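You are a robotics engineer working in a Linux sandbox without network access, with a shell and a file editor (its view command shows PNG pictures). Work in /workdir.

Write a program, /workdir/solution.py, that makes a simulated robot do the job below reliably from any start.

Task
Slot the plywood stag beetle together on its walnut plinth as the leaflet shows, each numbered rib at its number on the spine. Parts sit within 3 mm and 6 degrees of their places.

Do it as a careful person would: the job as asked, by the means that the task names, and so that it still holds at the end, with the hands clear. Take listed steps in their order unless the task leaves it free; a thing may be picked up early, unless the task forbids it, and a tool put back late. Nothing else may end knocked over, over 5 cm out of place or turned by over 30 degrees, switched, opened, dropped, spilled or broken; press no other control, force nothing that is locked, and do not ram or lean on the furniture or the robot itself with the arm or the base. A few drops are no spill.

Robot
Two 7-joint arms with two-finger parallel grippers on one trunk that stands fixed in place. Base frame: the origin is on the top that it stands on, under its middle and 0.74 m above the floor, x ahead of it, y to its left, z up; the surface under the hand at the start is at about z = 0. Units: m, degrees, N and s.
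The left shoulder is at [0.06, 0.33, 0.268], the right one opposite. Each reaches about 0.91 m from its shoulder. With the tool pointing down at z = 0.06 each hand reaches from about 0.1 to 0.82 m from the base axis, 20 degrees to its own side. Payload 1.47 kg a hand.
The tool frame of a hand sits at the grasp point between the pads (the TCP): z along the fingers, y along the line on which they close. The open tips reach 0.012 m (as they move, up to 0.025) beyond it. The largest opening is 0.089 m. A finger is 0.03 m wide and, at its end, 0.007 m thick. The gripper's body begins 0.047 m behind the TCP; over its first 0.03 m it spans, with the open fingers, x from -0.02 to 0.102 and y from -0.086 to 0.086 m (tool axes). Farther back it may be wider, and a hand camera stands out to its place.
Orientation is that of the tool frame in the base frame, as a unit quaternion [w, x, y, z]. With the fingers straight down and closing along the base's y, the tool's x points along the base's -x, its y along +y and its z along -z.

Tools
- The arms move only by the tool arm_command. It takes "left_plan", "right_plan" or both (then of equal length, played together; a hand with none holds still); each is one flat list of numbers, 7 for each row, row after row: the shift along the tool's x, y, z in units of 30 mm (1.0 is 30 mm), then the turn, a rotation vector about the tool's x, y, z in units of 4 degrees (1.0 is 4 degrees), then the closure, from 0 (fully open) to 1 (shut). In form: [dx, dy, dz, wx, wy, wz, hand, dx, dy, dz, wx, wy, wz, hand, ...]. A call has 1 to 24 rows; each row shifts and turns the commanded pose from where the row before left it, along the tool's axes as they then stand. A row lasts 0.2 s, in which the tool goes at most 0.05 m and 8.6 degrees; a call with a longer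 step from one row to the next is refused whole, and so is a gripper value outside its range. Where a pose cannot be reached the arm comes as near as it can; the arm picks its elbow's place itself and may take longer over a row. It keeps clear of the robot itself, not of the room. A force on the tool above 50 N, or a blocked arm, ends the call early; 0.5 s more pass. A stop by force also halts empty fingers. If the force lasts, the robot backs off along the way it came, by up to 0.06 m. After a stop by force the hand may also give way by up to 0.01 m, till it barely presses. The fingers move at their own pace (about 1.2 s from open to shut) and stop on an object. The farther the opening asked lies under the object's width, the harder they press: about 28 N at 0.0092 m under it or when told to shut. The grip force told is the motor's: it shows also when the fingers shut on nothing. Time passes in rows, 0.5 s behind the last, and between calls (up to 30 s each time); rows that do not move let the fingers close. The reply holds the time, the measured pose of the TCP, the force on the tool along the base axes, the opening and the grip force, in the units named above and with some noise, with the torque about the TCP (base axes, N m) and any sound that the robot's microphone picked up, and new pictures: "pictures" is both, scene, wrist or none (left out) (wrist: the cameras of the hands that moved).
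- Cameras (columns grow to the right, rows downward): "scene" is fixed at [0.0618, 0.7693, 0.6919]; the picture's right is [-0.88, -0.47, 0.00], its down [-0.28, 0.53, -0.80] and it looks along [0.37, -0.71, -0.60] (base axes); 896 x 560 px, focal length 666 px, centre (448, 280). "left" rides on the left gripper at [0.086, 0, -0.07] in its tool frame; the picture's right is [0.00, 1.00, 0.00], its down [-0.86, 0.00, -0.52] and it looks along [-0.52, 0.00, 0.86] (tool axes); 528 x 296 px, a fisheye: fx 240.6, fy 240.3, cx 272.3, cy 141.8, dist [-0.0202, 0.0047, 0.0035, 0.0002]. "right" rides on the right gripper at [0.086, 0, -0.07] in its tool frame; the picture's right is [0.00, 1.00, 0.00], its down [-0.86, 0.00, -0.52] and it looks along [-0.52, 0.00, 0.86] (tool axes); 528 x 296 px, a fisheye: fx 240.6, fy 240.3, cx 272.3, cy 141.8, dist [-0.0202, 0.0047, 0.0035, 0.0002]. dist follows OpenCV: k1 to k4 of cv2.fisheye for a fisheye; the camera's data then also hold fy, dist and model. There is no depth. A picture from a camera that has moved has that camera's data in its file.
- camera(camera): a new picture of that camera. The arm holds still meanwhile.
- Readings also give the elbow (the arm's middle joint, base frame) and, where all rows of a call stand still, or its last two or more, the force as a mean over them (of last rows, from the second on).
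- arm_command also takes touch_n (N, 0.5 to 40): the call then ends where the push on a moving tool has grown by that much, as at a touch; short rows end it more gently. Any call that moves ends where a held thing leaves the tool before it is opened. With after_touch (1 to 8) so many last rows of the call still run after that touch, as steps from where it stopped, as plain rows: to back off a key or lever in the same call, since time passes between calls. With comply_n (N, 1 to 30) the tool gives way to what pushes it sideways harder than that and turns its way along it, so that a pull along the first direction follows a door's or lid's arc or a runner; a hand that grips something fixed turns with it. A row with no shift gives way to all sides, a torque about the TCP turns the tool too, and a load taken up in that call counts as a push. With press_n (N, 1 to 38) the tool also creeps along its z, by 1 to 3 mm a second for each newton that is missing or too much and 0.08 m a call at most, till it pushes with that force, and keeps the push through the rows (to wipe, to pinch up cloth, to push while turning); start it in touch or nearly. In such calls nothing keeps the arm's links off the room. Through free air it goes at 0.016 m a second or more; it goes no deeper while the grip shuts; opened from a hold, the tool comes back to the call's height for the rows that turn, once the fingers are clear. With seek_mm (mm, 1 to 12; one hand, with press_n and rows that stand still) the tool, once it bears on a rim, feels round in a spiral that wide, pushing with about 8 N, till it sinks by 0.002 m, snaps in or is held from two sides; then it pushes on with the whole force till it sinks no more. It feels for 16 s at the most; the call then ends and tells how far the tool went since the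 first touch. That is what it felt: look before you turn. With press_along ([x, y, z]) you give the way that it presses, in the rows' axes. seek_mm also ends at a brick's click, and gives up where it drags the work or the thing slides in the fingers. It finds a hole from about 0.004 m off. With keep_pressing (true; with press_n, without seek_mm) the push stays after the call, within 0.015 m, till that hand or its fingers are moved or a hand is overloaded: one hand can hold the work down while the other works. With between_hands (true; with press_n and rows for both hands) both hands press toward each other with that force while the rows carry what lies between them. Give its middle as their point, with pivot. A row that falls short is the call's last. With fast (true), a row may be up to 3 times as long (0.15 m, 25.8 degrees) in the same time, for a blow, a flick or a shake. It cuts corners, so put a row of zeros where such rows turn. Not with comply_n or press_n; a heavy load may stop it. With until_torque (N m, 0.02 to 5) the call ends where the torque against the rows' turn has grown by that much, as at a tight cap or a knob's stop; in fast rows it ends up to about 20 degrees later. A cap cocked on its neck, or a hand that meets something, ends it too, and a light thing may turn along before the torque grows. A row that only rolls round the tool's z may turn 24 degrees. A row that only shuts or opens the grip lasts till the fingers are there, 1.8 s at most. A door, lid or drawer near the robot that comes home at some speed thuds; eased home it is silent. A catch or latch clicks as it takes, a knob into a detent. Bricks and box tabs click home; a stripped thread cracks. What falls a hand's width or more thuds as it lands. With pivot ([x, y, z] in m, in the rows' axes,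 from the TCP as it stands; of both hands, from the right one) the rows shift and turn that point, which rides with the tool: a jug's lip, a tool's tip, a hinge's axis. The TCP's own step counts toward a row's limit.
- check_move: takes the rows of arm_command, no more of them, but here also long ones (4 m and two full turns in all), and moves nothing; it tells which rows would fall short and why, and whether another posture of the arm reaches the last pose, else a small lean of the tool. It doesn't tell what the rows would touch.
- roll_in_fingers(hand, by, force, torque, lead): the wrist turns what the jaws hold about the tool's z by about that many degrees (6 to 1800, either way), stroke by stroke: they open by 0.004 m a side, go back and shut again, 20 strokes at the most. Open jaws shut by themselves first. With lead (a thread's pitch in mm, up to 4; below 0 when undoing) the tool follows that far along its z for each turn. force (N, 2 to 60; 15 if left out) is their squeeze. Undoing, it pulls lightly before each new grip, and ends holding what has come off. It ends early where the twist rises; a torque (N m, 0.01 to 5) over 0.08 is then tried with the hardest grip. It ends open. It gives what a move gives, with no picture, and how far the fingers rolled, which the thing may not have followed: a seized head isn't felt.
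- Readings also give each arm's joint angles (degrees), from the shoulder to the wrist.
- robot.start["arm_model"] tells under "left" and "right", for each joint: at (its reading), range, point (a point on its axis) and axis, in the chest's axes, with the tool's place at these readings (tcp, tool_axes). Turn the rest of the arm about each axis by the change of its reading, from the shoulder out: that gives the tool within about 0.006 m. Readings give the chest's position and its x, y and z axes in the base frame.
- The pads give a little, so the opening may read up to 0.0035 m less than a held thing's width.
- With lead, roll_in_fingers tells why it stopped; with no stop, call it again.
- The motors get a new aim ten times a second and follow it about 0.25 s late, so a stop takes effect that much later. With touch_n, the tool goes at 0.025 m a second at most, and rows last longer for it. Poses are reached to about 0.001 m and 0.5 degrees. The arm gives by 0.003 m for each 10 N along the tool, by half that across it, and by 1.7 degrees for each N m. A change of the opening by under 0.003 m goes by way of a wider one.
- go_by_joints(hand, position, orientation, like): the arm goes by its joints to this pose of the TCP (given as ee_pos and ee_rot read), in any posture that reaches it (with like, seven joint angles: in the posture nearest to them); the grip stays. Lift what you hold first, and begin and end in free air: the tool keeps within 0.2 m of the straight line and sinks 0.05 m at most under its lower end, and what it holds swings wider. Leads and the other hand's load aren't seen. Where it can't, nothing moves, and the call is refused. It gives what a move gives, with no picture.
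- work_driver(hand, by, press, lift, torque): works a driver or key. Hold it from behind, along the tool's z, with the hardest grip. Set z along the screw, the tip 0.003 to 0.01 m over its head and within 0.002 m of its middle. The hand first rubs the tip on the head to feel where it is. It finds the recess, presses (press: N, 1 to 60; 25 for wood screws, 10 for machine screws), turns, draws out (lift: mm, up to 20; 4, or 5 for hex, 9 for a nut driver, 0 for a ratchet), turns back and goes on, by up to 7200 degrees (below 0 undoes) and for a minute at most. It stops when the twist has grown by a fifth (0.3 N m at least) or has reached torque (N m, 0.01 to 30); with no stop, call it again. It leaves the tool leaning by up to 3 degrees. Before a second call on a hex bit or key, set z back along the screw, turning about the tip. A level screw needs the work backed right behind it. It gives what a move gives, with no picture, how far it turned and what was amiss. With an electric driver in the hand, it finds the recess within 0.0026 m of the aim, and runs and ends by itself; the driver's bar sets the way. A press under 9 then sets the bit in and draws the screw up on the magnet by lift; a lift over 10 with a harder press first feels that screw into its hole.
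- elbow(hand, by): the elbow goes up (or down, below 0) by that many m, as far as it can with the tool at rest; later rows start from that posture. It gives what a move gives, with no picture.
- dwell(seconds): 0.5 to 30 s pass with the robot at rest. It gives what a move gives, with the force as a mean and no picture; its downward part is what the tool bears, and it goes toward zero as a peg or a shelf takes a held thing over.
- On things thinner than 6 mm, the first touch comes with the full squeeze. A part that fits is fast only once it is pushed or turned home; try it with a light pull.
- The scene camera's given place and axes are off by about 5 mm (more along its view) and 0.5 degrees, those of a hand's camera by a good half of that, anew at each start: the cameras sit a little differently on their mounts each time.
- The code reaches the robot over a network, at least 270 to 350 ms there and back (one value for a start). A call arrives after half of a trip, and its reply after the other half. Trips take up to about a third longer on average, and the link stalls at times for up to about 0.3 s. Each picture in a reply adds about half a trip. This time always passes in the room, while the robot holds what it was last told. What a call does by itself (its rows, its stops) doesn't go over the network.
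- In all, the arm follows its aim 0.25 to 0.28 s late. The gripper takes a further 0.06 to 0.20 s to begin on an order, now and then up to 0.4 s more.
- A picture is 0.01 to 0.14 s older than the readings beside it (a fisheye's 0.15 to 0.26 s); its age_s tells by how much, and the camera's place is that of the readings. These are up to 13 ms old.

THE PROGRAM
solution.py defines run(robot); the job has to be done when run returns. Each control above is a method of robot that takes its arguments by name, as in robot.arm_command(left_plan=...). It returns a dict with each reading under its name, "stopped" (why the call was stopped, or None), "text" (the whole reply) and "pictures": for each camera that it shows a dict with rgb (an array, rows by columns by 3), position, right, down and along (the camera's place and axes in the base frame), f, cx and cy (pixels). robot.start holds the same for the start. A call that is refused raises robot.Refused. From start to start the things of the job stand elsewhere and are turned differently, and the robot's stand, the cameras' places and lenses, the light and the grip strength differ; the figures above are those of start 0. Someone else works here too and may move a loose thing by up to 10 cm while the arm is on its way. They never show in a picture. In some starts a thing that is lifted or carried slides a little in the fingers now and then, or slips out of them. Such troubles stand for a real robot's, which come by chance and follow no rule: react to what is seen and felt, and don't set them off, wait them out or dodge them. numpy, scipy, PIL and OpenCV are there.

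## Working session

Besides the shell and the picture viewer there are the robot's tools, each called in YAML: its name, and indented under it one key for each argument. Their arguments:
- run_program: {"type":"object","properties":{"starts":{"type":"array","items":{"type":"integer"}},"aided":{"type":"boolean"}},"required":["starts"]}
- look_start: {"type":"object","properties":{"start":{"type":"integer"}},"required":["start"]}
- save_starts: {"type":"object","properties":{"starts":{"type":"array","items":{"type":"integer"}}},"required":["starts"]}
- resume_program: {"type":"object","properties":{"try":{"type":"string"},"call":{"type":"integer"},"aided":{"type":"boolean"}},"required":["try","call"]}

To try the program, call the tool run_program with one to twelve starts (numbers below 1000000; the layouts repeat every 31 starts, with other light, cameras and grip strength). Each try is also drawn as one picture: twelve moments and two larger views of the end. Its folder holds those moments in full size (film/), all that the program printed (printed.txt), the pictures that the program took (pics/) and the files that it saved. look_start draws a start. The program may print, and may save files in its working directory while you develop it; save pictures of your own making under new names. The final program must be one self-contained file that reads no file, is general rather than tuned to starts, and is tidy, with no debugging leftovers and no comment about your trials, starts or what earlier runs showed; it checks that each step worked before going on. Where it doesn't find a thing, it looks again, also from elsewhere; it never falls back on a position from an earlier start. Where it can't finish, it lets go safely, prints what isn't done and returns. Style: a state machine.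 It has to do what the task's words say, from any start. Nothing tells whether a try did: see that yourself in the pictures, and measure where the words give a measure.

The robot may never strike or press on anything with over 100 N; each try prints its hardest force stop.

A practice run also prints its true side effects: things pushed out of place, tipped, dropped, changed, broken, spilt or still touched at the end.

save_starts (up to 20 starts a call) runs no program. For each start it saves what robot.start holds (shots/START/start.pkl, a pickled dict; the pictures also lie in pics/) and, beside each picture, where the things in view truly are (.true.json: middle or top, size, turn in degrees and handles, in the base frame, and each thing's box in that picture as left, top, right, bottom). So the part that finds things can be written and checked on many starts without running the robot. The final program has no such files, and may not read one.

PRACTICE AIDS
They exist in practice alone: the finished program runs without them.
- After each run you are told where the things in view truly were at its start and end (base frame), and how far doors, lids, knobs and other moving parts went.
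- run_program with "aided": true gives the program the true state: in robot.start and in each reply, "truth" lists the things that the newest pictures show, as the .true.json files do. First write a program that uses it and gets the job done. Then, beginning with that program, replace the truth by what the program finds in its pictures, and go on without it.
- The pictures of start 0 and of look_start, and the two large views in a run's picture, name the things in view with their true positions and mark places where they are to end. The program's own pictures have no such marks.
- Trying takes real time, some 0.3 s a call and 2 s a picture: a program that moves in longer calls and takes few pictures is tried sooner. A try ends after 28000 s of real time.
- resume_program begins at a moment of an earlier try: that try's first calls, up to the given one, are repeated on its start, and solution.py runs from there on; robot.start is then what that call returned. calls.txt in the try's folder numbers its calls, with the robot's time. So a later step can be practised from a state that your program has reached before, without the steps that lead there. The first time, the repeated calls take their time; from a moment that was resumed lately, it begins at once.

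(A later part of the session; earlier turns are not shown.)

```bash
cd /workdir && cat src/g_arm.py src/h_scout.py src/i_plan.py src/j_job.py
```

```text
# ---------------------------------------------------------------- the arms

ARMS_APART = 30


class Trouble(Exception):
    """A step did not work out."""


class NoWay(Trouble):
    """An arm cannot get where it is wanted."""


def raised(pose, height):
    """The pose, lifted to a height if it is lower."""
    return shift(z=max(height - pose[2, 3], 0)) @ pose


def viewpoint(target, distance, azimuth, elevation):
    """The tool pose from which the camera sees the target along this direction, clear of the fingers."""
    camera = turn(z=azimuth) @ turn(y=elevation - 67) @ DOWN @ CAMERA_MOUNT
    camera[:3, 3] = apply(shift(*target) @ turn(z=azimuth) @ turn(y=elevation), (-distance, 0, 0))
    return camera @ inverse(CAMERA_MOUNT)


def direct(swing):
    """Whether the TCP keeps near enough to the straight line for the robot to take this very swing."""
    track = swing[:, -1, :3]
    stray = np.linalg.norm(track - np.linspace(track[0], track[-1], len(track)), axis=1).max()
    return stray < 170 and track[:, 2].min() > min(track[0, 2], track[-1, 2]) - 40


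class Camera:
    """Where a hand camera sits on its hand."""

    def __init__(self, arm):
        self.parent, self.local, self.middle = arm, CAMERA_MOUNT, np.zeros(3)


class Arm:
    known = True

    def __init__(self, robot, kit, name):
        self.robot, self.kit, self.name = robot, kit, name
        self.side = 1 if name == "left" else -1
        self.linkage, self.camera, self.other = Linkage(self.side), Camera(self), None
        self.read(robot.start)
        self.aim, self.closure = self.pose, 0.0

    def read(self, reply):
        w, *xyz = reply[self.name + "_ee_rot"]
        self.pose = shift(*1000 * np.array(reply[self.name + "_ee_pos"]))
        self.pose[:3, :3] = Rotation.from_quat([*xyz, w]).as_matrix()
        self.joints = np.array(reply[self.name + "_joint angles"])
        self.gap = 1000 * reply[self.name + "_grip_width"]
        self.force = np.array(reply.get(self.name + "_mean force") or reply[self.name + "_force"])

    def call(self, control, **arguments):
        reply = getattr(self.robot, control)(**arguments)
        self.read(reply)
        self.other.read(reply)
        return reply

    # ---- moves by rows

    def follow(self, poses, **options):
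        """One row to each pose. Returns the last reply."""
        for first in range(0, len(poses), 24):
            plan = []
            for pose in poses[first:first + 24]:
                step = inverse(self.aim) @ pose
                plan += [*step[:3, 3] / 30, *rotation_vector(step) / 4, self.closure]
                self.aim = pose
            reply = self.call("arm_command", **{self.name + "_plan": [float(v) for v in plan]}, **options)
            if reply["stopped"] or "press_n" in options or separation(self.aim, self.pose)[0] > 8:
                self.aim = self.pose
                break
        return reply

    def move(self, *legs, **options):
        """Straight legs, each (pose, mm a row). Returns whether the hand got to their end."""
        poses = [self.aim]
        for target, pace in legs:
            start = poses[-1]
            distance, angle = separation(start, target)
            rows = max(1, math.ceil(distance / pace), math.ceil(angle / 7))
            way, twist = target[:3, 3] - start[:3, 3], rotation_vector(inverse(start) @ target)
            poses += [shift(*way * k / rows) @ start @ turn(*twist * k / rows) for k in range(1, rows + 1)]
        stopped = self.follow(poses[1:], **options)["stopped"]
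        return not stopped and separation(poses[-1], self.pose)[0] < 8

    def set_gap(self, gap):
        closure = float(np.interp(gap, (0, 5.9, 18.1, 44.1, 61.9, 88.9), (1, 0.93, 0.8, 0.5, 0.3, 0)))
        if closure != self.closure:
            self.closure = closure
            self.follow([self.aim])

    def press(self, force, **options):
        """Sinks straight down until the hand pushes with this force."""
        down = [float(v) for v in -self.aim[2, :3]]
        return self.follow([self.aim] * 2, press_n=force, press_along=down, **options)

    def picture(self):
        picture = self.follow([self.aim], pictures="wrist")["pictures"][self.name]
        axes = np.array([picture["right"], picture["down"], picture["along"]]).T
        self.pose = self.pose.copy()
        self.pose[:3, :3] = Rotation.from_matrix(axes @ CAMERA_MOUNT[:3, :3].T).as_matrix()
        return View(self, picture, [(arm.pose, arm.gap) for arm in (self, self.other)])

    # ---- free moves

    def balls(self, joints):
        """Balls that cover the arm and what it holds; the last one marks the TCP."""
        hand = HAND_BALLS + [(0, side * (self.gap / 2 + out), z, radius)
                             for side in (1, -1) for out, z, radius in ((4, 8, 19), (20, -38, 28))]
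        for part in self.kit.on(self):
            hand += [(*point, 4) for point in apply(part.local, part.points[::12])]
        return self.linkage.balls(joints, hand + [(0, 0, 0, 0)])

    def self_room(self, balls):
        """The least distance of forearm and hand from the robot's fixed parts and the wall."""
        outer = balls[:, 9:].reshape(-1, 4)
        fixed = [(60, side * 330, z, 62) for side in (1, -1) for z in range(0, 300, 40)]
        fixed += [(*self.linkage.shoulder, 95), (*self.other.linkage.shoulder, 128)]
        limits = np.minimum(FARTHEST - outer[:, 0], np.hypot(*outer.T[:2]) - MAST_RADIUS) - outer[:, 3]
        return min(limits.min(), ball_gap(outer, np.array(fixed)))

    @staticmethod
    def room(balls, things):
        """The least distance of forearm and hand from the table and the things."""
        return (distance_to(things, balls[:, 9:, :3]) - balls[:, 9:, 3]).min()

    def posture(self, tool):
        """The posture in which to reach a pose and how awkward it is (None and infinite if out of reach)."""
        joints, cost = self.linkage.best(tool)
        if joints is None:
            return None, np.inf
        balls = self.linkage.balls(joints, HAND_BALLS)
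        free = min(self.self_room(balls), self.room(balls, [self.kit.leaflet] if self.kit.leaflet.known else []))
        return (joints, cost + max(25 - free, 0) / 8) if free > 3 else (None, np.inf)

    def routes(self, target, joints):
        """Clear ways: straight up, swings through (pose, posture) stations, straight down. With the balls swept."""
        for height, detour in ((0, 0), (150, 0), (190, 0), (240, 0), (280, 0), (250, 1), (330, 0), (330, 1)):
            poses = [raised(self.aim, height), raised(target, height)]
            postures = [self.linkage.nearest(poses[0], self.joints), self.linkage.nearest(poses[1], joints)]
            if poses[0][2, 3] == self.aim[2, 3]:
                postures[0] = self.joints
            if any(posture is None for posture in postures):
                continue
            if detour:
                poses.insert(1, self.detour(np.mean(postures, axis=0), height))
                postures.insert(1, self.linkage.nearest(poses[1], np.mean(postures, axis=0)))
            swings = [self.balls(np.linspace(a, b, 3 + int(np.abs(a - b).max() / 3)))
                      for a, b in zip(postures, postures[1:])]
            swept = np.vstack(swings)
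            if self.room(swept, self.kit.resting()) > 8 and self.self_room(swept[1:]) > 0 and all(map(direct, swings)):
                yield list(zip(poses, postures)), np.vstack([swept, self.balls(joints)])[:, 4:]

    def detour(self, joints, height):
        """A pose with the hand upright in the middle of the reach, toward where this posture points."""
        q = joints * self.linkage.signs
        return (shift(*self.linkage.shoulder[:2], height) @ turn(z=q[0] + q[2]) @ shift(x=330)
                @ turn(z=180 - q[6]) @ DOWN)

    def gap_to(self, swept, joints=None):
        """The distance of this arm's moving links from the balls that the other arm sweeps."""
        return ball_gap(swept, self.balls(self.joints if joints is None else joints)[:, 6:])

    def go(self, target, joints=None, priority=True):
        """Takes the hand to a pose around all that is known; with priority, the other arm gives way."""
        joints = self.posture(target)[0] if joints is None else joints
        if joints is None:
            raise NoWay(f"the {self.name} arm cannot reach there")
        for insist in (False, True)[:1 + priority]:
            for stations, swept in self.routes(target, joints):
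                if insist:
                    self.other.make_way(swept)
                elif self.other.gap_to(swept) < min(ARMS_APART, self.other.gap_to(self.balls(self.joints)[:, 4:]) - 5):
                    continue
                if self.travel(stations, target):
                    return
        raise NoWay(f"the {self.name} arm finds no clear way")

    def travel(self, stations, target):
        """Follows a route. Returns False where the robot will not."""
        if separation(self.aim, stations[0][0])[0] > 1 and not self.move((stations[0][0], 30)):
            return False
        for pose, joints in stations[1:]:
            x, y, z, w = Rotation.from_matrix(pose[:3, :3]).as_quat().tolist()
            try:
                reply = self.call("go_by_joints", hand=self.name, position=(pose[:3, 3] / 1000).tolist(),
                                  orientation=[w, x, y, z], like=joints.tolist())
            except self.robot.Refused:
                return False
            self.aim = self.pose if reply["stopped"] else pose
            if reply["stopped"]:
                raise Trouble(f"the {self.name} arm was stopped: {reply['stopped']}")
        return separation(self.aim, target)[0] < 1 or self.move((target, 25))

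    def make_way(self, swept):
        """Parks the arm toward its own side, unless it is well clear of what the other arm will sweep."""
        if self.gap_to(swept) > 3 * ARMS_APART:
            return
        parks = []
        for azimuth, radius in ((45, 280), (75, 280), (75, 380), (100, 400), (20, 400)):
            pose = (shift(*self.linkage.shoulder[:2], 330) @ turn(z=azimuth * self.side) @ shift(x=radius)
                    @ turn(z=180) @ DOWN)
            joints = self.linkage.best(pose)[0]
            parks.append((min(self.gap_to(swept, joints), 3 * ARMS_APART), pose, joints))
        gap, pose, joints = max(parks, key=lambda park: park[0])
        if gap < 0:
            raise NoWay("the arms would meet")
        self.go(pose, joints, priority=False)

    def look(self, target, sights, keep_clear=None):
        """A picture of a point along the best feasible sight, each (cost, distance, azimuth, elevation).

        With keep_clear, the balls of the other arm at its work, that arm stays where it is.
        """
        options = []
        for cost, *sight in sorted(sights):
            if len(options) > 2 and cost > options[2][0]:
                break
            pose = viewpoint(target, *sight)
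            joints, awkward = self.posture(pose)
            if joints is None or self.room(self.balls(joints), self.kit.resting()) < 15:
                continue
            if keep_clear is None or self.gap_to(keep_clear, joints) > ARMS_APART + 5:
                options.append((cost + awkward / 2 + np.abs(joints - self.joints).max() / 100, pose, joints))
                options.sort(key=lambda option: option[0])
        for _, pose, joints in options[:6]:
            try:
                self.go(pose, joints, priority=keep_clear is None)
                return self.picture()
            except NoWay:
                continue
        raise NoWay(f"the {self.name} arm cannot look there")


# ---------------------------------------------------------------- looking around

ROUGHLY = (5, 5, 2, 0, 0, 3)   # uncertainties: mm along and degrees about a thing's axes
SLID = (3, 3, 0, 0, 0, 1)
RESTING = (5, 5, 0, 0, 0, 10)
MOUNTED = (3, 3, 4, 0.3, 0.3, 0.3)
LOOKOUTS = [[(490, 170), (530, 440), (290, 450)], [(400, 60), (420, 330), (230, 560)]]


def sights(distances, azimuths, elevations, slack=(0, 20, -20, 40, -40)):
    """Ways of looking, (cost, distance, azimuth, elevation); earlier distances and elevations are preferred."""
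    return [(near + low + abs(off) / 25, distance, azimuth + off, elevation)
            for near, distance in enumerate(distances) for low, elevation in enumerate(elevations)
            for azimuth in azimuths for off in slack]


class Scout:
    """Finds the things on the table."""

    def __init__(self, kit, arms):
        self.kit, self.arms = kit, arms
        self.views, self.rounds = [], 0

    def overview(self):
        """New pictures of the whole table, from other places than the last time."""
        self.views = [arm.look((x, y * arm.side, 0), sights([430], [180], [98, 88]))
                      for arm in self.arms for x, y in LOOKOUTS[self.rounds % 2]]
        self.rounds += 1

    def look(self, target, ways):
        """A picture by the arm for which the target lies better."""
        first, second = sorted(self.arms, key=lambda arm: abs(math.dist(target[:2], arm.linkage.shoulder[:2]) - 380))
        try:
            return first.look(target, ways)
        except NoWay:
            return second.look(target, ways)

    def settle(self, views, thing, poses, uncertainty, reaches=(6, 2)):
        """Fits a thing on the table, with what it carries, from each pose. Leaves it at the best fit."""
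        fits = []
        for pose in poses:
            thing.attach(None, pose)
            fits.append(Fit(views, self.kit.things(), self.kit.stack(thing), {thing: uncertainty}).run(reaches))
        best = max(fits, key=Fit.evidence)
        best.place(best.value)
        return best

    def find_slab(self, slab, kind):
        """Finds a rack or the plinth in the overview."""
        before, slab.local = slab.local, None
        fits = []
        for pose in Chart(self.views, []).rectangles(kind, slab, 2):
            view = min(self.views, key=lambda v: np.linalg.norm(v.project(pose[:3, 3]) - v.centre + (0, 40)))
            fits.append(self.settle([view], slab, [pose @ turn(z=angle) for angle in (0, 90, 180, 270)], ROUGHLY))
        best = max(fits, key=Fit.support, default=None)
        if best is None or best.support() < 0.5:
            slab.local = before
            raise Trouble(f"the {slab.name} is not to be seen")
        best.place(best.value)
        slab.local[2, 3] = 0

    def find_furniture(self):
        kit = self.kit
        for slab, kind in ((kit.plinth, is_walnut), (kit.racks[0], is_ply), (kit.racks[1], is_ply)):
            self.find_slab(slab, kind)
        self.calibrate(self.views)
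        kit.leaflet.local = None
        feet = Chart(self.views, kit.things()).leaflet_foot()
        if not feet or self.settle(self.views, kit.leaflet, feet, (6, 15, 0, 0, 0, 2), (14, 4, 2)).support() < 0.35:
            kit.leaflet.local = None
            raise Trouble("the leaflet is not to be seen")

    def calibrate(self, views):
        """Fits where the cameras sit on the hands together with the plinth and the racks."""
        slabs = [self.kit.plinth, *self.kit.racks]
        free = {**dict.fromkeys(slabs, SLID), **{arm.camera: MOUNTED for arm in self.arms}}
        return Fit(views, self.kit.things(), slabs, free).run((8, 3, 2))

    def circle_plinth(self):
        """Close pictures of the plinth by both hands, from several sides."""
        views, centre = [], self.kit.plinth.centre
        for arm in self.arms[::-1]:
            outward = math.degrees(math.atan2(*(centre - arm.linkage.shoulder)[1::-1]))
            for side, elevations in ((100, (55, 65)), (180, (85, 95)), (-100, (55, 65))):
                try:
                    views.append(arm.look(centre, sights((220, 270), [outward + side], elevations)))
                except NoWay:
                    continue
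        return views

    def guesses(self, views, part, count):
        """Where the views seem to show a loose part: (certainty, pose), the likeliest first."""
        part.attach(None, None)
        chart, kind, found = Chart(views, self.kit.things()), LOOKS_LIKE[part.prisms[0].face], []

        def covered(pose):
            return chart.covered(kind, part, pose)

        for spot in chart.spots(kind, part, count):
            poses = []
            for rest in part.rests:
                tried = [shift(*spot) @ turn(z=angle) @ shift(x=along * part.high[0]) @ rest
                         for angle in range(0, 360, 15) for along in (0, 0.5)]
                poses += sorted(tried, key=covered)[-4:]
            fit = self.settle(views, part, poses, RESTING, (7, 3, 2))
            found.append((fit.support() * math.sqrt(covered(part.pose)), part.pose))
        part.attach(None, None)
        return sorted(found, key=lambda guess: -guess[0])

    def find_loose(self, part):
        """Finds a part on the table in the overview, and makes sure of it from two sides close by."""
        for _, pose in self.guesses(self.views, part, 12)[:4]:
            centre, views = apply(pose, part.middle), []
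            try:
                for side, elevations in ((0, (50, 65, 80)), (90, (70, 85, 100))):
                    azimuths = heading(pose) + side + np.array([90, -90])
                    views.append(self.look(centre, sights((200, 260, 330), azimuths, elevations)))
            except NoWay:
                views += self.views
            for certainty, close in self.guesses(views, part, 3):
                if certainty > 0.55 and math.dist(apply(close, part.middle), centre) < 40:
                    part.attach(None, close)
                    return
        raise Trouble(f"the {part.name} is not to be seen")


# ---------------------------------------------------------------- choosing hands and grasps

Stance = namedtuple("Stance", "cost pose gap")   # the part's pose and the hand's opening at a pick or a release
Plan = namedtuple("Plan", "cost arm grasp pick put")
NO_STANCE = Stance(np.inf, None, None)


def both_ways(grasps):
    """Each grasp with the camera on either side; better where it overlooks the part."""
    for grasp in grasps:
        for flip in (0, 180):
            tool = grasp.tool @ turn(z=flip)
            yield grasp._replace(tool=tool, cost=grasp.cost + 0.7 * (tool[0, 3] * tool[0, 0] > 10))


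def best_stance(arm, part, grasp, pose, spares, rise):
    """The best way for an arm to have this grasp on a part at this pose, or at one that looks the same.

    spares are the amounts by which the hand may be opened wider there, the most welcome first.
    """
    others = [thing for thing in arm.kit.resting() if thing is not part]
    reachable = []
    for twin in (pose @ symmetry for symmetry in part.turns):
        tool = twin @ grasp.tool
        reachable.append((max(arm.posture(tool)[1], arm.posture(shift(z=rise) @ tool)[1]), twin))
    best = NO_STANCE
    for awkward, twin in sorted(reachable, key=lambda option: option[0]):
        for rank, spare in enumerate(spares):
            if awkward + rank < best.cost:
                gap = min(grasp.width + spare, 88)
                clearance = hand_clearance(twin @ grasp.tool, gap, others)
                cost = awkward + rank + 4 / clearance if clearance > 0.5 else np.inf
                best = min(best, Stance(cost, twin, gap), key=lambda stance: stance.cost)
    return best


def plans(arms, part):
    """All ways to take a part from where it is to its place with one hand, the best first."""
    found = []
    for arm in arms:
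        for grasp in both_ways(part.grasps):
            pick = best_stance(arm, part, grasp, part.pose, (14, 10, 6), 60)
            put = best_stance(arm, part, grasp, part.goal, (7, 5), part.stroke + 15) if pick.pose is not None else pick
            if put.pose is not None:
                found.append(Plan(grasp.cost + pick.cost + put.cost, arm, grasp, pick, put))
    return sorted(found, key=lambda plan: plan.cost)


# ---------------------------------------------------------------- the job

IN_SLOT = (0.5, 0.3, 0.2, 2, 0.3, 0.3)
IN_FINGERS = (3, 0.2, 3, 0.5, 5, 0.5)
IN_MODEL = (0.6, 0.6, 0.3, 0.8, 0.4, 0.3)
ANYHOW = (2, 2, 4, 3, 3, 2)


class Job:
    """The state machine: each state does one step and returns the next state."""

    def __init__(self, robot):
        self.kit = Kit()
        self.arms = left, right = Arm(robot, self.kit, "left"), Arm(robot, self.kit, "right")
        left.other, right.other = right, left
        self.scout = Scout(self.kit, self.arms)
        self.todo = list(self.kit.parts)
        self.part = self.plan = self.arm = None

    def run(self):
        state = self.survey
        while state:
            state = state()

    def fit(self, views, watched, free, reaches=(6, 2)):
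        return Fit(views, self.kit.things(), watched, free).run(reaches)

    def survey(self):
        self.scout.overview()
        self.scout.find_furniture()
        self.scout.calibrate(self.scout.views + self.scout.circle_plinth())
        for part in (*self.kit.eyes, self.kit.neck):
            self.scout.find_loose(part)
        return self.choose

    def choose(self):
        if not self.todo:
            return None
        self.part = self.todo[0]
        options = plans(self.arms, self.part)
        if not options:
            print("no plan", self.todo.pop(0).name)
            return self.choose
        self.plan = options[0]
        self.arm = self.plan.arm
        self.part.attach(self.part.parent, self.plan.pick.pose)
        return self.pick

    def pick(self):
        arm, part, grasp = self.arm, self.part, self.plan.grasp
        arm.set_gap(self.plan.pick.gap)
        arm.go(shift(z=60) @ part.pose @ grasp.tool)
        view = arm.picture()
        root = part.parent or part
        self.fit([view], self.kit.stack(root), {root: SLID})
        if part.parent:
            self.fit([view], [part], {part: IN_SLOT}, (3, 2))
        tool = part.pose @ grasp.tool
        arm.move((shift(z=35) @ tool, 10), (shift(z=8) @ tool, 5), (tool, 2.5), touch_n=5)
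        arm.set_gap(0)
        held = inverse(arm.pose) @ part.pose
        nominal = inverse(grasp.tool)
        offset = (held - nominal)[:3, 3] * (1, 0, 1)
        part.attach(arm, arm.pose @ shift(*offset) @ nominal)
        arm.move((shift(z=14) @ arm.aim, 4), (shift(z=60) @ arm.aim, 15))
        return self.carry

    def watch(self):
        arm, part = self.arm, self.part
        goal = self.goal()
        postures = [arm.joints, arm.linkage.nearest(goal @ inverse(part.local), arm.joints)]
        keep_clear = arm.balls([joints for joints in postures if joints is not None])[:, 4:]
        target = (apply(goal, part.middle) + part.centre) / 2
        azimuths = heading(goal) + np.array([90, -90])
        return arm.other.look(target, sights((190, 240, 300), azimuths, (25, 38, 50), range(-60, 61, 15)), keep_clear)

    def goal(self):
        return min((self.part.goal @ t for t in self.part.turns), key=lambda g: separation(g, self.plan.put.pose)[1])

    def carry(self):
        arm, part = self.arm, self.part
        arm.go(shift(z=part.stroke + 15) @ self.goal() @ inverse(part.local))
        views = []
        try:
            views.append(self.watch())
        except NoWay as e:
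            print(part.name, e)
        views.append(arm.picture())
        self.fit(views, self.kit.stack(self.kit.plinth), {self.kit.plinth: SLID})
        if part.base is not self.kit.plinth:
            self.fit(views, self.kit.stack(part.base), {part.base: IN_MODEL}, (3, 2))
        self.fit(views, [part], {part: IN_FINGERS}, (8, 3, 2))
        return self.insert

    def insert(self):
        arm, part = self.arm, self.part
        tool = self.goal() @ inverse(part.local)
        arm.move((shift(z=part.stroke + 11) @ tool, 3), (shift(z=part.stroke + 2) @ tool, 2))
        report = [(inverse(self.goal()) @ part.pose)[:3, 3].round(1)]
        for force in (5, 10, 16):
            arm.press(force)
            report.append((inverse(self.goal()) @ part.pose)[:3, 3].round(1))
            if report[-1][2] > 6 and force > 6:
                arm.press(8, seek_mm=3)
                report += ["seek", (inverse(self.goal()) @ part.pose)[:3, 3].round(1)]
        print(part.name, arm.name, *report)
        arm.other.picture()
        arm.set_gap(self.plan.put.gap)
        part.attach(part.base, self.goal())
        arm.move((shift(z=30) @ arm.aim, 6), (shift(z=part.stroke + 35) @ arm.aim, 15))
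        views = [arm.other.picture(), arm.picture()]
        self.fit(views, [part], {part: ANYHOW}, (8, 3, 2)).undo()
        self.todo.pop(0)
        return self.choose


def run(robot):
    Job(robot).run()
```

```bash
cd /workdir && cat dev/off.py dev/rec.py dev/ed.py dev/t9.py mk.sh lib_truth.py; ls runs/014_start4 runs/014_start4/film | head -40
```

```text
"""offline helpers: loads src/*.py into one namespace"""
import glob,sys,pickle,time
sys.path.insert(0,'/workdir/dev'); sys.path.insert(0,'/workdir')
for f in sorted(glob.glob('/workdir/src/*.py')): exec(compile(open(f).read(),f,'exec'))
from PIL import Image
np.set_printoptions(suppress=True,precision=2,linewidth=200)
def sheet(ims,cols,name,labels=None):
    h=max(i.shape[0] for i in ims);w=max(i.shape[1] for i in ims)
    rows=-(-len(ims)//cols);o=np.zeros((h*rows,w*cols,3),np.uint8)
    for k,i in enumerate(ims):
        i=np.ascontiguousarray(np.clip(i,0,255).astype(np.uint8))
        if i.ndim==2: i=np.dstack([i]*3)
        if labels: cv2.putText(i,str(labels[k]),(4,14),0,0.5,(0,255,255),1)
        o[k//cols*h:k//cols*h+i.shape[0],k%cols*w:k%cols*w+i.shape[1]]=i
    Image.fromarray(o).save('/workdir/pics/'+name+'.png')
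class Obj:
    known=True; middle=np.zeros(3)
    def __init__(s,**k): s.__dict__.update(k)
def read_pose(r,h):
    q=r[h+'_ee_rot'];T=np.eye(4);T[:3,:3]=Rotation.from_quat([*q[1:],q[0]]).as_matrix();T[:3,3]=np.array(r[h+'_ee_pos'])*1000;return T
CAM0={'left':Obj(local=CAMERA_MOUNT@shift(-2.5,-0.55,2.7)@turn(-0.12,0.09,0.06)),'right':Obj(local=CAMERA_MOUNT@shift(-1.22,0.65,-6.7)@turn(0.13,-0.12,-0.26))}
def mkview(p,cams=CAM0):
    h=p['hand'];r=p['read'];T=read_pose(r,h)
    T[:3,:3]=Rotation.from_matrix(np.array([p['right'],p['down'],p['along']]).T@CAMERA_MOUNT[:3,:3].T).as_matrix()
    v=View(Obj(pose=T,camera=cams[h],side=h),p,[(read_pose(r,s),r[s+'_grip_width']*1000) for s in('left','right')]); v.read=r; v.tag=p.get('tag'); return v
def load(run): return pickle.load(open(glob.glob(f'/workdir/runs/{run}*/shots.pkl')[0],'rb'))
def overlay(v,watched,things,scale=3,crop=None,gam=0.7):
    im=cv2.resize(255*(v.image/255)**gam,None,fx=scale,fy=scale,interpolation=cv2.INTER_CUBIC).clip(0,255).astype(np.uint8)
    P=[]
    for t in watched:
        e=Edges(v,t,things,2); P+=list(v.project(apply(t.pose,t.points)))
        for p,s in zip(e.pixels,e.scores):
            k=s.argmax();c=(0,255,0) if s[k]>0.5 and abs(k-4)<=1 else (0,120,255) if s[k]>0.5 else (255,0,255)
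            cv2.circle(im,tuple(int(x) for x in np.round(((p+0.5)*scale-0.5)*16)),20,c,-1,cv2.LINE_AA,4)
    if crop:
        c=(np.min(P,0)+np.max(P,0))/2*scale; x=int(np.clip(c[0]-crop[0]/2,0,im.shape[1]-crop[0]));y=int(np.clip(c[1]-crop[1]/2,0,im.shape[0]-crop[1]))
        im=im[y:y+crop[1],x:x+crop[0]]
    return im
def rendered(v,things):
    px=np.stack(np.meshgrid(np.arange(528.),np.arange(296.)),-1); return np.nan_to_num(v.render(px,things)[1])
def vec(T): return np.r_[T[:3,3],rotation_vector(T)]
def views_of(run,start,calibrated=False):
    V=pickle.load(open(f'/workdir/runs/{run}_start{start}/views.pkl','rb')); cams={h:Camera(1) for h in('left','right')}; out=[]
    for d in V:
        v=View(Obj(pose=d['hands'][0][0],camera=cams[d['hand']],name=d['hand']),d['picture'],d['hands']); v.tag=d['tag']; v.rec=d; out.append(v)
    if calibrated:
        for h in cams: cams[h].local=shift(*V[-1]['cams'][h][:3,3])@turn(*rotation_vector(V[-1]['cams'][h]))
    return out,cams
def restore(kit,v):
    """the kit as believed when the view was taken"""
    N={t.name:t for t in (kit.plinth,*kit.racks,kit.leaflet,*kit.parts)}
    o='left' if v.arm.name=='right' else 'right'
    N[v.arm.name]=v.arm; N[o]=Obj(pose=v.hands[1][0],name=o)
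    for n,(p,l) in v.rec['state'].items(): N[n].parent=N.get(p); N[n].local=l
    return N


# ---- dev only: recorder
import pickle, time, traceback
np.set_printoptions(suppress=True, precision=2, linewidth=200)
VIEWS = []
_view_init = View.__init__
def _rec_init(self, arm, picture, hands):
    _view_init(self, arm, picture, hands)
    k = arm.kit
    state = {t.name: (getattr(t.parent, 'name', None), t.local) for t in (k.plinth, *k.racks, k.leaflet, *k.parts)}
    VIEWS.append(dict(picture={n: picture[n] for n in ('rgb', 'f', 'fy', 'cx', 'cy', 'dist')}, hand=arm.name, hands=hands, tag=TAG[0], state=state,
                      cams={a.name: a.camera.local for a in (arm, arm.other)}, truth=LAST[0].get('truth'), call=CALLS[0]))
View.__init__ = _rec_init
TAG = ['']; LAST = [None]; CALLS = [0]; LOG = open('log.txt', 'w')
_call = Arm.call
def _rec_call(self, control, **a):
    try:
        r = _call(self, control, **a)
    except self.robot.Refused as e:
        print('   REFUSED', control, e, a, file=LOG, flush=True); raise
    LAST[0] = r; CALLS[0] += 1
    extra = [l for l in r['text'].split('\n') if not l.startswith(('left_', 'right_', 'chest', 'time', 'left joints', 'right joints', 'picture'))]
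    opts = {k: v for k, v in a.items() if k in ('touch_n', 'press_n', 'seek_mm', 'comply_n', 'pictures')}
    print('   #%d t=%.0f %s %s %s at' % (CALLS[0], r['time'], self.name[0], 'go' if control[0] == 'g' else 'r%d' % (len(a.get(self.name + '_plan', [])) // 7), opts or ''),
          self.pose[:3, 3].round(1), 'err', ((self.pose - self.aim)[:3, 3] if control[0] != 'g' else self.pose[:3, 3] - 1000 * np.array(a['position'])).round(1),
          'F', self.force.round(1), 'gap %.1f' % self.gap, self.joints.round() if control[0] == 'g' else '', *extra, file=LOG, flush=True)
    return r
Arm.call = _rec_call
def dump():
    pickle.dump(VIEWS, open('views.pkl', 'wb'))
_fit_run = Fit.run
def _rec_run(self, *a, **k):
    _fit_run(self, *a, **k)
    if not QUIET[0]:
        moved = ['%s %s' % (getattr(b, 'name', 'cam'), (np.r_[apply(inverse(o) @ b.local, b.middle) - b.middle, rotation_vector(inverse(o) @ b.local)]).round(1)) for b, o in self.origins.items()]
        print('     fit v%d' % (len(VIEWS) - 1), '%.2f' % self.support(), '|', *moved, '|', *['%s %d/%d' % (t.name, m.sum(), len(m)) for t, m in self.agreement.items() if t in self.origins], file=LOG, flush=True)
    return self
Fit.run = _rec_run
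QUIET = [0]
_settle = Scout.settle
def _rec_settle(self, views, thing, *a, **k):
    QUIET[0] = 1
    try: f = _settle(self, views, thing, *a, **k)
    finally: QUIET[0] = 0
    if len(views) < 3 or f.evidence() > 0:
        print('     settle v%d' % (len(VIEWS) - 1), thing.name, len(views), '%.2f %.0f' % (f.support(), f.evidence()), thing.pose[:3, 3].round(1), rotation_vector(thing.pose).round(), file=LOG, flush=True)
    return f
Scout.settle = _rec_settle
def _traced(name):
    f = getattr(Job, name)
    def g(self, *a, **k):
        TAG[0] = '%s %s' % (name, self.part.name if self.part else '')
        print('==', TAG[0], file=LOG, flush=True)
        return f(self, *a, **k)
    g.__name__ = name
    setattr(Job, name, g)
for _n in ('survey', 'pick', 'carry', 'insert', 'choose', 'verify', 'recover', 'align', 'release', 'search', 'hand_over', 'finish', 'approach'):
    if hasattr(Job, _n): _traced(_n)
_run = run
def run(robot):
    try: _run(robot)
    finally: dump()
def sub(f,*pairs):
    f='/workdir/src/'+f; s=open(f).read()
    for a,b in pairs:
        assert s.count(a)==1,(s.count(a),a)
        s=s.replace(a,b)
    open(f,'w').write(s)
exec(open('/workdir/dev/off.py').read())
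LAY=pickle.load(open('dev/lay012.pkl','rb'))
for s in map(int,sys.argv[1:]):
    job=Job(Obj(start=pickle.load(open(f'shots/{s}/start.pkl','rb')))); kit=job.kit
    for t in (kit.plinth,*kit.racks,kit.leaflet,kit.neck,*kit.eyes): t.local=LAY[s][t.name]
    t0=time.time(); out=[]
    for p in kit.parts:
        P=plans(job.arms,p)
        out.append('%s:%s%.0f'%(p.name.replace(' ','')[:6],P[0].arm.name[0].upper(),P[0].cost) if P else '**'+p.name.upper())
        p.attach(p.base,p.goal)
    print(s,*out,'%.0fs'%(time.time()-t0))
#!/bin/sh
cd /workdir && cat src/*.py dev/rec.py "$@" > solution.py && python -c "import solution" && date
import json,glob
def truth(s):
    out=[]
    for f in sorted(glob.glob(f'/workdir/shots/{s}/pics/*.true.json')):
        for t in json.load(open(f))['things']:
            if not any(o['name']==t['name'] and o['centre']==t['centre'] for o in out if 'centre' in o and 'centre' in t): out.append(t)
    return out
runs/014_start4:
calls.txt
film
film.png
log.txt
pics
printed.txt
solution.py
views.pkl

runs/014_start4/film:
00_0s.png
01_52s.png
02_100s.png
03_130s.png
04_183s.png
05_257s.png
06_375s.png
07_519s.png
08_712s.png
09_832s.png
10_986s.png
11_1107s.png
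```

View /workdir/runs/014_start1/film.png

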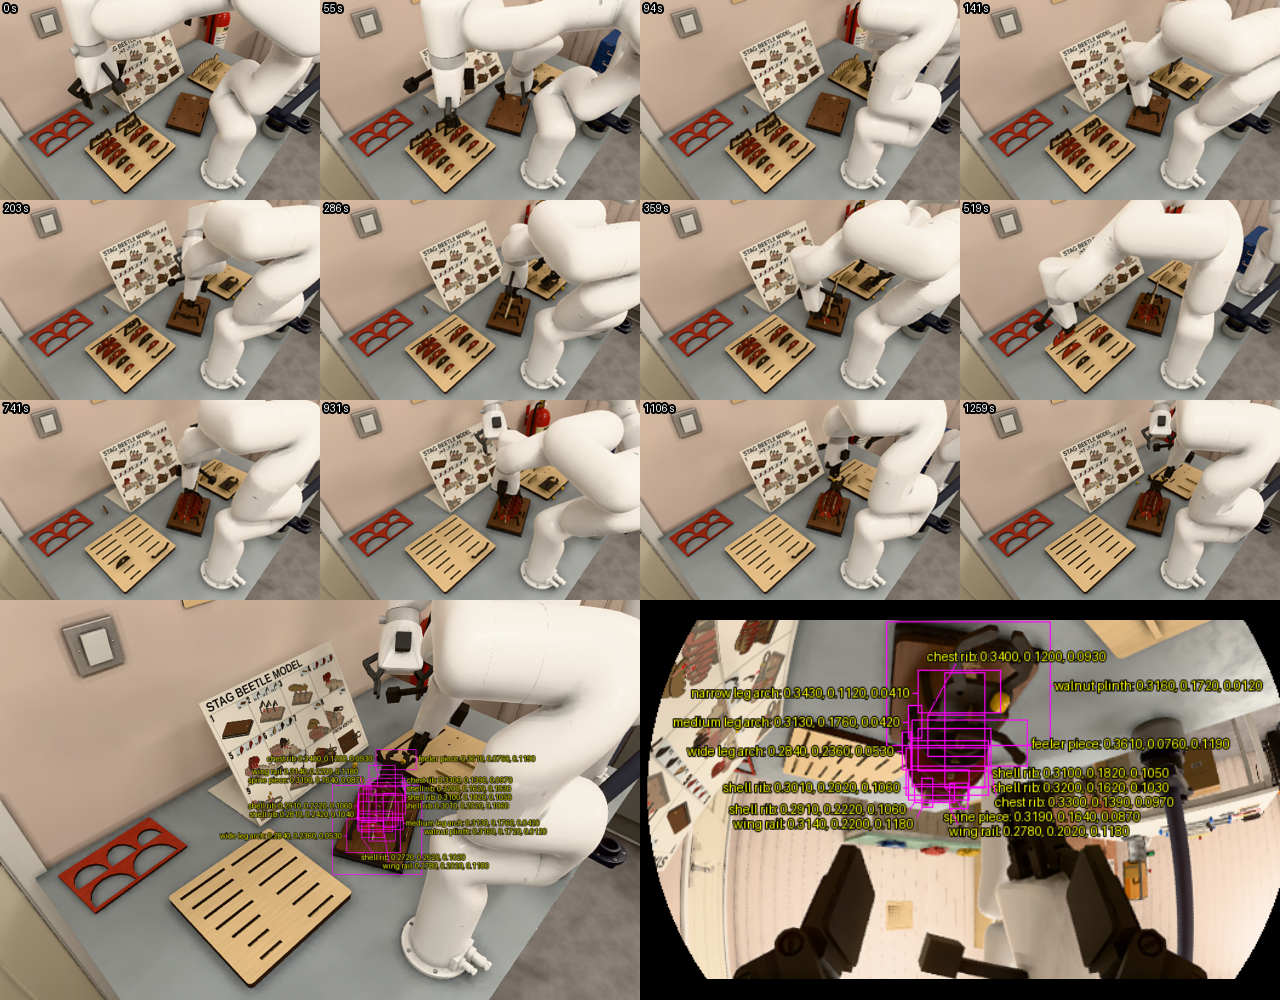

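```bash
cd /workdir && grep -n "== " runs/014_start1/log.txt | wc -l; sed -n '/== pick wide/,/== pick medium/p' runs/014_start1/log.txt | cut -c1-260; sed -n '/== pick spine/,/== pick rib 2/p' runs/014_start1/log.txt | cut -c1-260
```

```text
82
== pick wide leg arch
   #46 t=118 l r1  at [596.6 435.8 181.6] err [-0.1  0.2 -0.3] F [ 0.1 -0.1 -0.1] gap 20.0 
   #47 t=124 l go  at [460.5 429.2 127. ] err [-0.2  0.5  0.2] F [ 0.8 -0.4  1.4] gap 20.0 [ -22.    1.    2.  133.   18.   53. -122.]
   #48 t=125 l r1 {'pictures': 'wrist'} at [460.6 429.1 127. ] err [-0.1  0.4  0.2] F [0.2 0.3 0.1] gap 20.0 
     fit v18 0.85 | rack of the ribs [-0.2  0.3  0.   0.   0.   0. ] | rack of the ribs 80/83
     fit v18 0.98 | wide leg arch [ 0.1 -0.  -0.   0.1  0.  -0. ] | wide leg arch 96/96
   #49 t=129 l r13 {'touch_n': 5} at [461.4 429.2  67.9] err [0.3 0.3 1.1] F [-0.1  0.3  0.5] gap 20.0 
   #50 t=131 l r1  at [461.4 429.3  67.9] err [0.3 0.4 1.1] F [ 0.   0.1 -0. ] gap 6.1 
   #51 t=133 l r8  at [460.8 428.9 127.4] err [-0.3 -0.   0.6] F [ 0.5 -0.3 -0.8] gap 6.1 
== carry wide leg arch
   #52 t=134 l r1  at [461.2 429.5 150.3] err [0.1 0.6 0.3] F [-0.3 -0.2 -0.2] gap 6.1 
   #53 t=136 l go  at [293.6 240.3 149.9] err [-1.  -0.1 -0.1] F [0.4 0.  0.4] gap 6.1 [  14.  -29.   -1.  156.   10.   65. -148.]
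   #54 t=138 l r2  at [294.6 241.  102.1] err [0.  0.6 1.2] F [0.  0.2 0.1] gap 6.1 
   #55 t=141 r go  at [354.6  90.4 187.8] err [ 0.9 -0.2  0.3] F [ 0.5 -0.3  0.7] gap 88.6 [ 27.   5.  15. 126.  55.  49.  70.]
   #56 t=143 r r1 {'pictures': 'wrist'} at [353.8  91.1 187.9] err [0.1 0.5 0.4] F [ 0.1  0.1 -0.1] gap 88.6 
   #57 t=144 l r1 {'pictures': 'wrist'} at [294.5 241.1 102.3] err [-0.1  0.7  1.4] F [ 0.2 -0.1  0. ] gap 6.1 
     fit v20 0.95 | plinth [0.1 0.4 0.  0.  0.  0. ] | plinth 296/309
     fit v20 0.83 | wide leg arch [-0.7  0.   0.3  0.1 -0.8 -0. ] | wide leg arch 109/130
== insert wide leg arch
   #58 t=147 l r7  at [295.9 240.7  87.3] err [-0.1 -0.2 -0.2] F [ 0.4  0.3 -0.3] gap 6.1 
   #59 t=148 l r2 {'press_n': 5} at [296.1 240.5  84.1] err [ 0.1 -0.4 -3.4] F [-0.2 -0.2  0.2] gap 6.1 
   #60 t=149 l r2 {'press_n': 10} at [296.  240.1  83.1] err [-0.1 -0.4 -1. ] F [-5.1 -0.3 11. ] gap 6.1 
   #61 t=161 l r2 {'press_n': 8, 'seek_mm': 3} at [293.6 241.9  73. ] err [ -2.4   1.8 -10.1] F [ 0.  -0.2  7. ] gap 6.1  the left tool went since the first touch: [-0.0025, 0.0016, -0.0009] stopped in row 2 (left hand): it sank and bears again, or is held fro
   #62 t=163 l r2 {'press_n': 16} at [294.7 241.5  70.5] err [ 1.1 -0.4 -2.5] F [-4.  -0.3 13.1] gap 6.1 
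   #63 t=164 r r1 {'pictures': 'wrist'} at [353.8  91.  187.9] err [0.1 0.4 0.4] F [0.3 0.2 0.1] gap 88.6 
   #64 t=166 l r1  at [294.5 241.7  70.5] err [-0.2  0.2  0. ] F [-0.1  0.   0. ] gap 12.9 
   #65 t=168 l r8  at [294.3 242.2 112. ] err [-0.4  0.7 -5.5] F [0.2 0.1 0. ] gap 12.9 
   #66 t=169 r r1 {'pictures': 'wrist'} at [353.8  91.1 187.9] err [0.1 0.5 0.4] F [0.1 0.1 0.3] gap 88.6 
   #67 t=170 l r1 {'pictures': 'wrist'} at [293.8 242.2 112. ] err [-0.9  0.7 -5.5] F [ 0.2  0.2 -0. ] gap 12.9 
     fit v23 0.92 | wide leg arch [-1.6  0.8 -0.6  0.6  0.1  0.5] | wide leg arch 179/193
== choose wide leg arch
== pick medium leg arch
== pick spine
   #108 t=256 l r1  at [342.4 112.7 111.8] err [-0.2  0.2  0.1] F [ 0.2 -0.1 -0.2] gap 20.2 
   #109 t=259 r go  at [ 257.4 -528.3  330.3] err [-0.6 -0.3  0.3] F [-0.2  0.5  0.9] gap 88.6 [-44. -39.  -1. 134.  -0.  85.   1.]
   #110 t=261 l go  at [ 462.5 -148.4  134.2] err [-0.   0.2 -0.5] F [-0.3 -0.2  0.3] gap 20.2 [ 52.  35.  -2.  84.   2.  61. 139.]
   #111 t=262 l r1 {'pictures': 'wrist'} at [ 462.4 -148.1  134.6] err [-0.1  0.5 -0.1] F [ 0.1  0.4 -0.1] gap 20.2 
     fit v36 0.93 | rack of the spine [0.5 0.5 0.  0.  0.  0.1] | rack of the spine 92/94
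     fit v36 0.99 | spine [ 0.  0. -0.  0.  0. -0.] | spine 144/144
   #112 t=267 l r13 {'touch_n': 5} at [ 463.  -148.5   75. ] err [0.  0.5 0.3] F [0.4 0.  0.4] gap 20.2 
   #113 t=268 l r1  at [ 463.  -148.5   74.8] err [0.  0.5 0.1] F [-0.   0.1 -0.2] gap 6.2 
   #114 t=271 l r8  at [ 462.8 -148.6  134.4] err [-0.2  0.4 -0.3] F [-0.2 -0.5 -0.8] gap 6.2 
== carry spine
   #115 t=274 l go  at [314.2 175.  153.4] err [-0.6 -0.  -0.4] F [-0.3  0.1 -0.2] gap 6.2 [ 34. -29.  -3. 157.  -2.  52. 147.]
   #116 t=276 r go  at [ 383.8 -266.4  329.9] err [-0.1  0.2 -0.1] F [ 0.5  0.8 -1.1] gap 88.6 [ 20. -29.  -7. 127.  -3.  82. -68.]
   #117 t=279 r go  at [255.2  81.5 330.2] err [-0.1  0.4  0.2] F [-0.6  0.  -0.6] gap 88.6 [  79.  -31.  -12.  145.  -33.   27. -144.]
   #118 t=281 r r5  at [255.4  81.1 209.2] err [0.1 0.  0.8] F [ 0.  -0.6  0.4] gap 88.6 
   #119 t=282 r r1 {'pictures': 'wrist'} at [255.7  81.4 209. ] err [0.4 0.3 0.6] F [ 0.1 -0.2  0.1] gap 88.6 
   #120 t=283 l r1 {'pictures': 'wrist'} at [314.6 174.7 153.6] err [-0.2 -0.3 -0.2] F [-0.1  0.1 -1. ] gap 6.2 
     fit v38 0.94 | plinth [ 0.3  0.2  0.   0.   0.  -0.1] | plinth 236/247
     fit v38 0.90 | spine [-0.1  0.   0.4  0.3  0.4 -0. ] | spine 359/399
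== insert spine
   #121 t=286 l r7  at [315.6 174.7 140.1] err [ 0.4 -0.2 -0.3] F [ 0.   0.5 -0.6] gap 6.2 
   #122 t=288 l r2 {'press_n': 5} at [315.6 174.6 136.3] err [ 0.4 -0.3 -4.1] F [ 0.2  0.1 -0.7] gap 6.2 
   #123 t=289 l r2 {'press_n': 10} at [315.5 174.8 127.7] err [-0.1  0.2 -8.6] F [ 0.3 -0.2 -0.4] gap 6.2 
   #124 t=297 l r2 {'press_n': 8, 'seek_mm': 3} at [312.2 176.1 115.6] err [ -3.3   1.3 -12.1] F [-0.6  1.6  6.2] gap 6.2  the left tool went since the first touch: [-0.0037, 0.0019, 0.0008] stopped in row 2 (left hand): it sank and bears again, or is held fro
   #125 t=298 l r2 {'press_n': 16} at [314.2 174.5 114.1] err [ 2.  -1.6 -1.5] F [-0.1  0.2 10.5] gap 6.2 
   #126 t=299 r r1 {'pictures': 'wrist'} at [255.7  81.3 209. ] err [0.4 0.2 0.6] F [0.2 0.1 0.4] gap 88.6 
   #127 t=302 l r1  at [313.9 174.6 114.2] err [-0.3  0.1  0.1] F [-0.   0.2  0.1] gap 12.9 
   #128 t=304 l r8  at [312.5 175.6 166.7] err [-1.7  1.1 -6.4] F [ 0.  -0.4  0. ] gap 12.9 
   #129 t=306 r r1 {'pictures': 'wrist'} at [255.7  81.3 209. ] err [0.4 0.2 0.6] F [-0.2  0.3 -0.2] gap 88.6 
   #130 t=307 l r1 {'pictures': 'wrist'} at [312.4 175.7 166.3] err [-1.8  1.2 -6.8] F [ 0.2  0.2 -0.3] gap 12.9 
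     fit v41 0.88 | spine [-0.1 -0.5  0.5 -0.2  0.2  0.1] | spine 483/544
== choose spine
== pick rib 1
   #131 t=309 l r1  at [312.4 175.7 166.3] err [-1.8  1.2 -6.8] F [-0.   0.1  0. ] gap 20.1 
   #132 t=316 l go  at [294.3 574.8 107.5] err [-0.   0.2  0.2] F [-0.8  0.4 -0.4] gap 20.1 [ -44.   -5.   -8.  143.   11.   55. -149.]
   #133 t=317 l r1 {'pictures': 'wrist'} at [294.4 574.6 107.5] err [ 0.1 -0.   0.2] F [ 0.3 -0.2 -0.1] gap 20.1 
     fit v42 0.91 | rack of the ribs [-0.   0.8  0.   0.   0.  -0.1] | rack of the ribs 87/88
     fit v42 0.83 | rib 1 [ 0.  0.  0.  0. -0.  0.] | rib 1 25/28
   #134 t=321 l r13 {'touch_n': 5} at [295.4 574.4  48. ] err [ 0.2 -0.4  0.7] F [-0.3  0.9  0.6] gap 20.1 
   #135 t=323 l r1  at [295.5 574.5  48. ] err [ 0.3 -0.3  0.7] F [ 0.1  0.2 -0. ] gap 5.9 
   #136 t=325 l r8  at [295.4 574.8 108.1] err [0.2 0.  0.8] F [ 0.1  0.4 -0.1] gap 5.9 
== carry rib 1
   #137 t=327 l r3  at [294.9 575.2 190.2] err [-0.3  0.4  0.2] F [ 0.1  0.4 -0.5] gap 5.9 
   #138 t=329 l go  at [297.6 277.8 190.2] err [ 0.4 -0.5  0.2] F [0.2 0.  0.1] gap 5.9 [   8.  -33.   -2.  151.    7.   74. -152.]
   #139 t=330 l r2  at [298.4 278.5 157.8] err [1.2 0.2 0.7] F [ 0.   0.2 -0.3] gap 5.9 
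   #140 t=332 r go  at [216.5 117.3 241.7] err [-0.3  0.2 -0.4] F [0.  1.  0.4] gap 88.6 [  78.  -19.  -11.  153.  -24.    4. -159.]
   #141 t=333 r r1 {'pictures': 'wrist'} at [216.6 117.1 242. ] err [-0.2 -0.  -0.1] F [0.  0.2 0.2] gap 88.6 
   #142 t=334 l r1 {'pictures': 'wrist'} at [297.8 278.8 157.1] err [0.6 0.5 0. ] F [ 0.  -0.1  0.2] gap 5.9 
     fit v44 0.90 | plinth [-0.1 -0.1  0.   0.   0.   0. ] | plinth 183/186
     fit v44 0.85 | spine [-0.  -0.1  0.1 -0.3  0.1  0. ] | spine 636/742
     fit v44 0.66 | rib 1 [-0.6  0.   1.1 -0.   0.6 -0.1] | rib 1 35/51
== insert rib 1
   #143 t=338 l r7  at [297.8 279.  143.4] err [ 0.4  0.5 -0. ] F [ 0.5 -0.2 -0.6] gap 5.9 
   #144 t=339 l r2 {'press_n': 5} at [297.8 278.9 139.4] err [ 0.4  0.4 -4. ] F [0.4 0.1 0.1] gap 5.9 
   #145 t=340 l r2 {'press_n': 10} at [297.8 278.6 130.6] err [ 0.  -0.3 -8.8] F [ 0.2 -0.2 -0.4] gap 5.9 
   #146 t=359 l r2 {'press_n': 8, 'seek_mm': 3} at [295.3 285.1 106.8] err [ -2.5   6.5 -23.8] F [0.2 2.6 7.1] gap 6.4  the left tool went since the first touch: [-0.003, 0.0057, -0.0055]
   #147 t=360 l r2 {'press_n': 16} at [296.3 285.9 105.3] err [ 1.   0.8 -1.5] F [-1.4  3.1 13. ] gap 6.6 
   #148 t=361 r r1 {'pictures': 'wrist'} at [216.6 117.1 242. ] err [-0.2 -0.  -0.1] F [-0.1  0.1 -0.4] gap 88.6 
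   #149 t=365 l r1  at [296.5 284.9 106.9] err [ 0.2 -1.   1.6] F [ 0.1 -0.2  0.2] gap 12.8 
   #150 t=367 l r9  at [293.5 285.3 162.8] err [-2.8 -0.6 -5.5] F [-1.2 -0.5  0.9] gap 12.8 
   #151 t=368 r r1 {'pictures': 'wrist'} at [216.6 117.1 242. ] err [-0.2 -0.  -0.1] F [-0.  -0.2  0. ] gap 88.6 
   #152 t=370 l r1 {'pictures': 'wrist'} at [293.6 285.2 162.7] err [-2.7 -0.7 -5.6] F [ 0.1  0.1 -0. ] gap 12.8 
     fit v47 0.45 | rib 1 [-0.3  3.  -2.1 -0.6  0.1 -0.7] | rib 1 23/49
== choose rib 1
== pick rib 2
```

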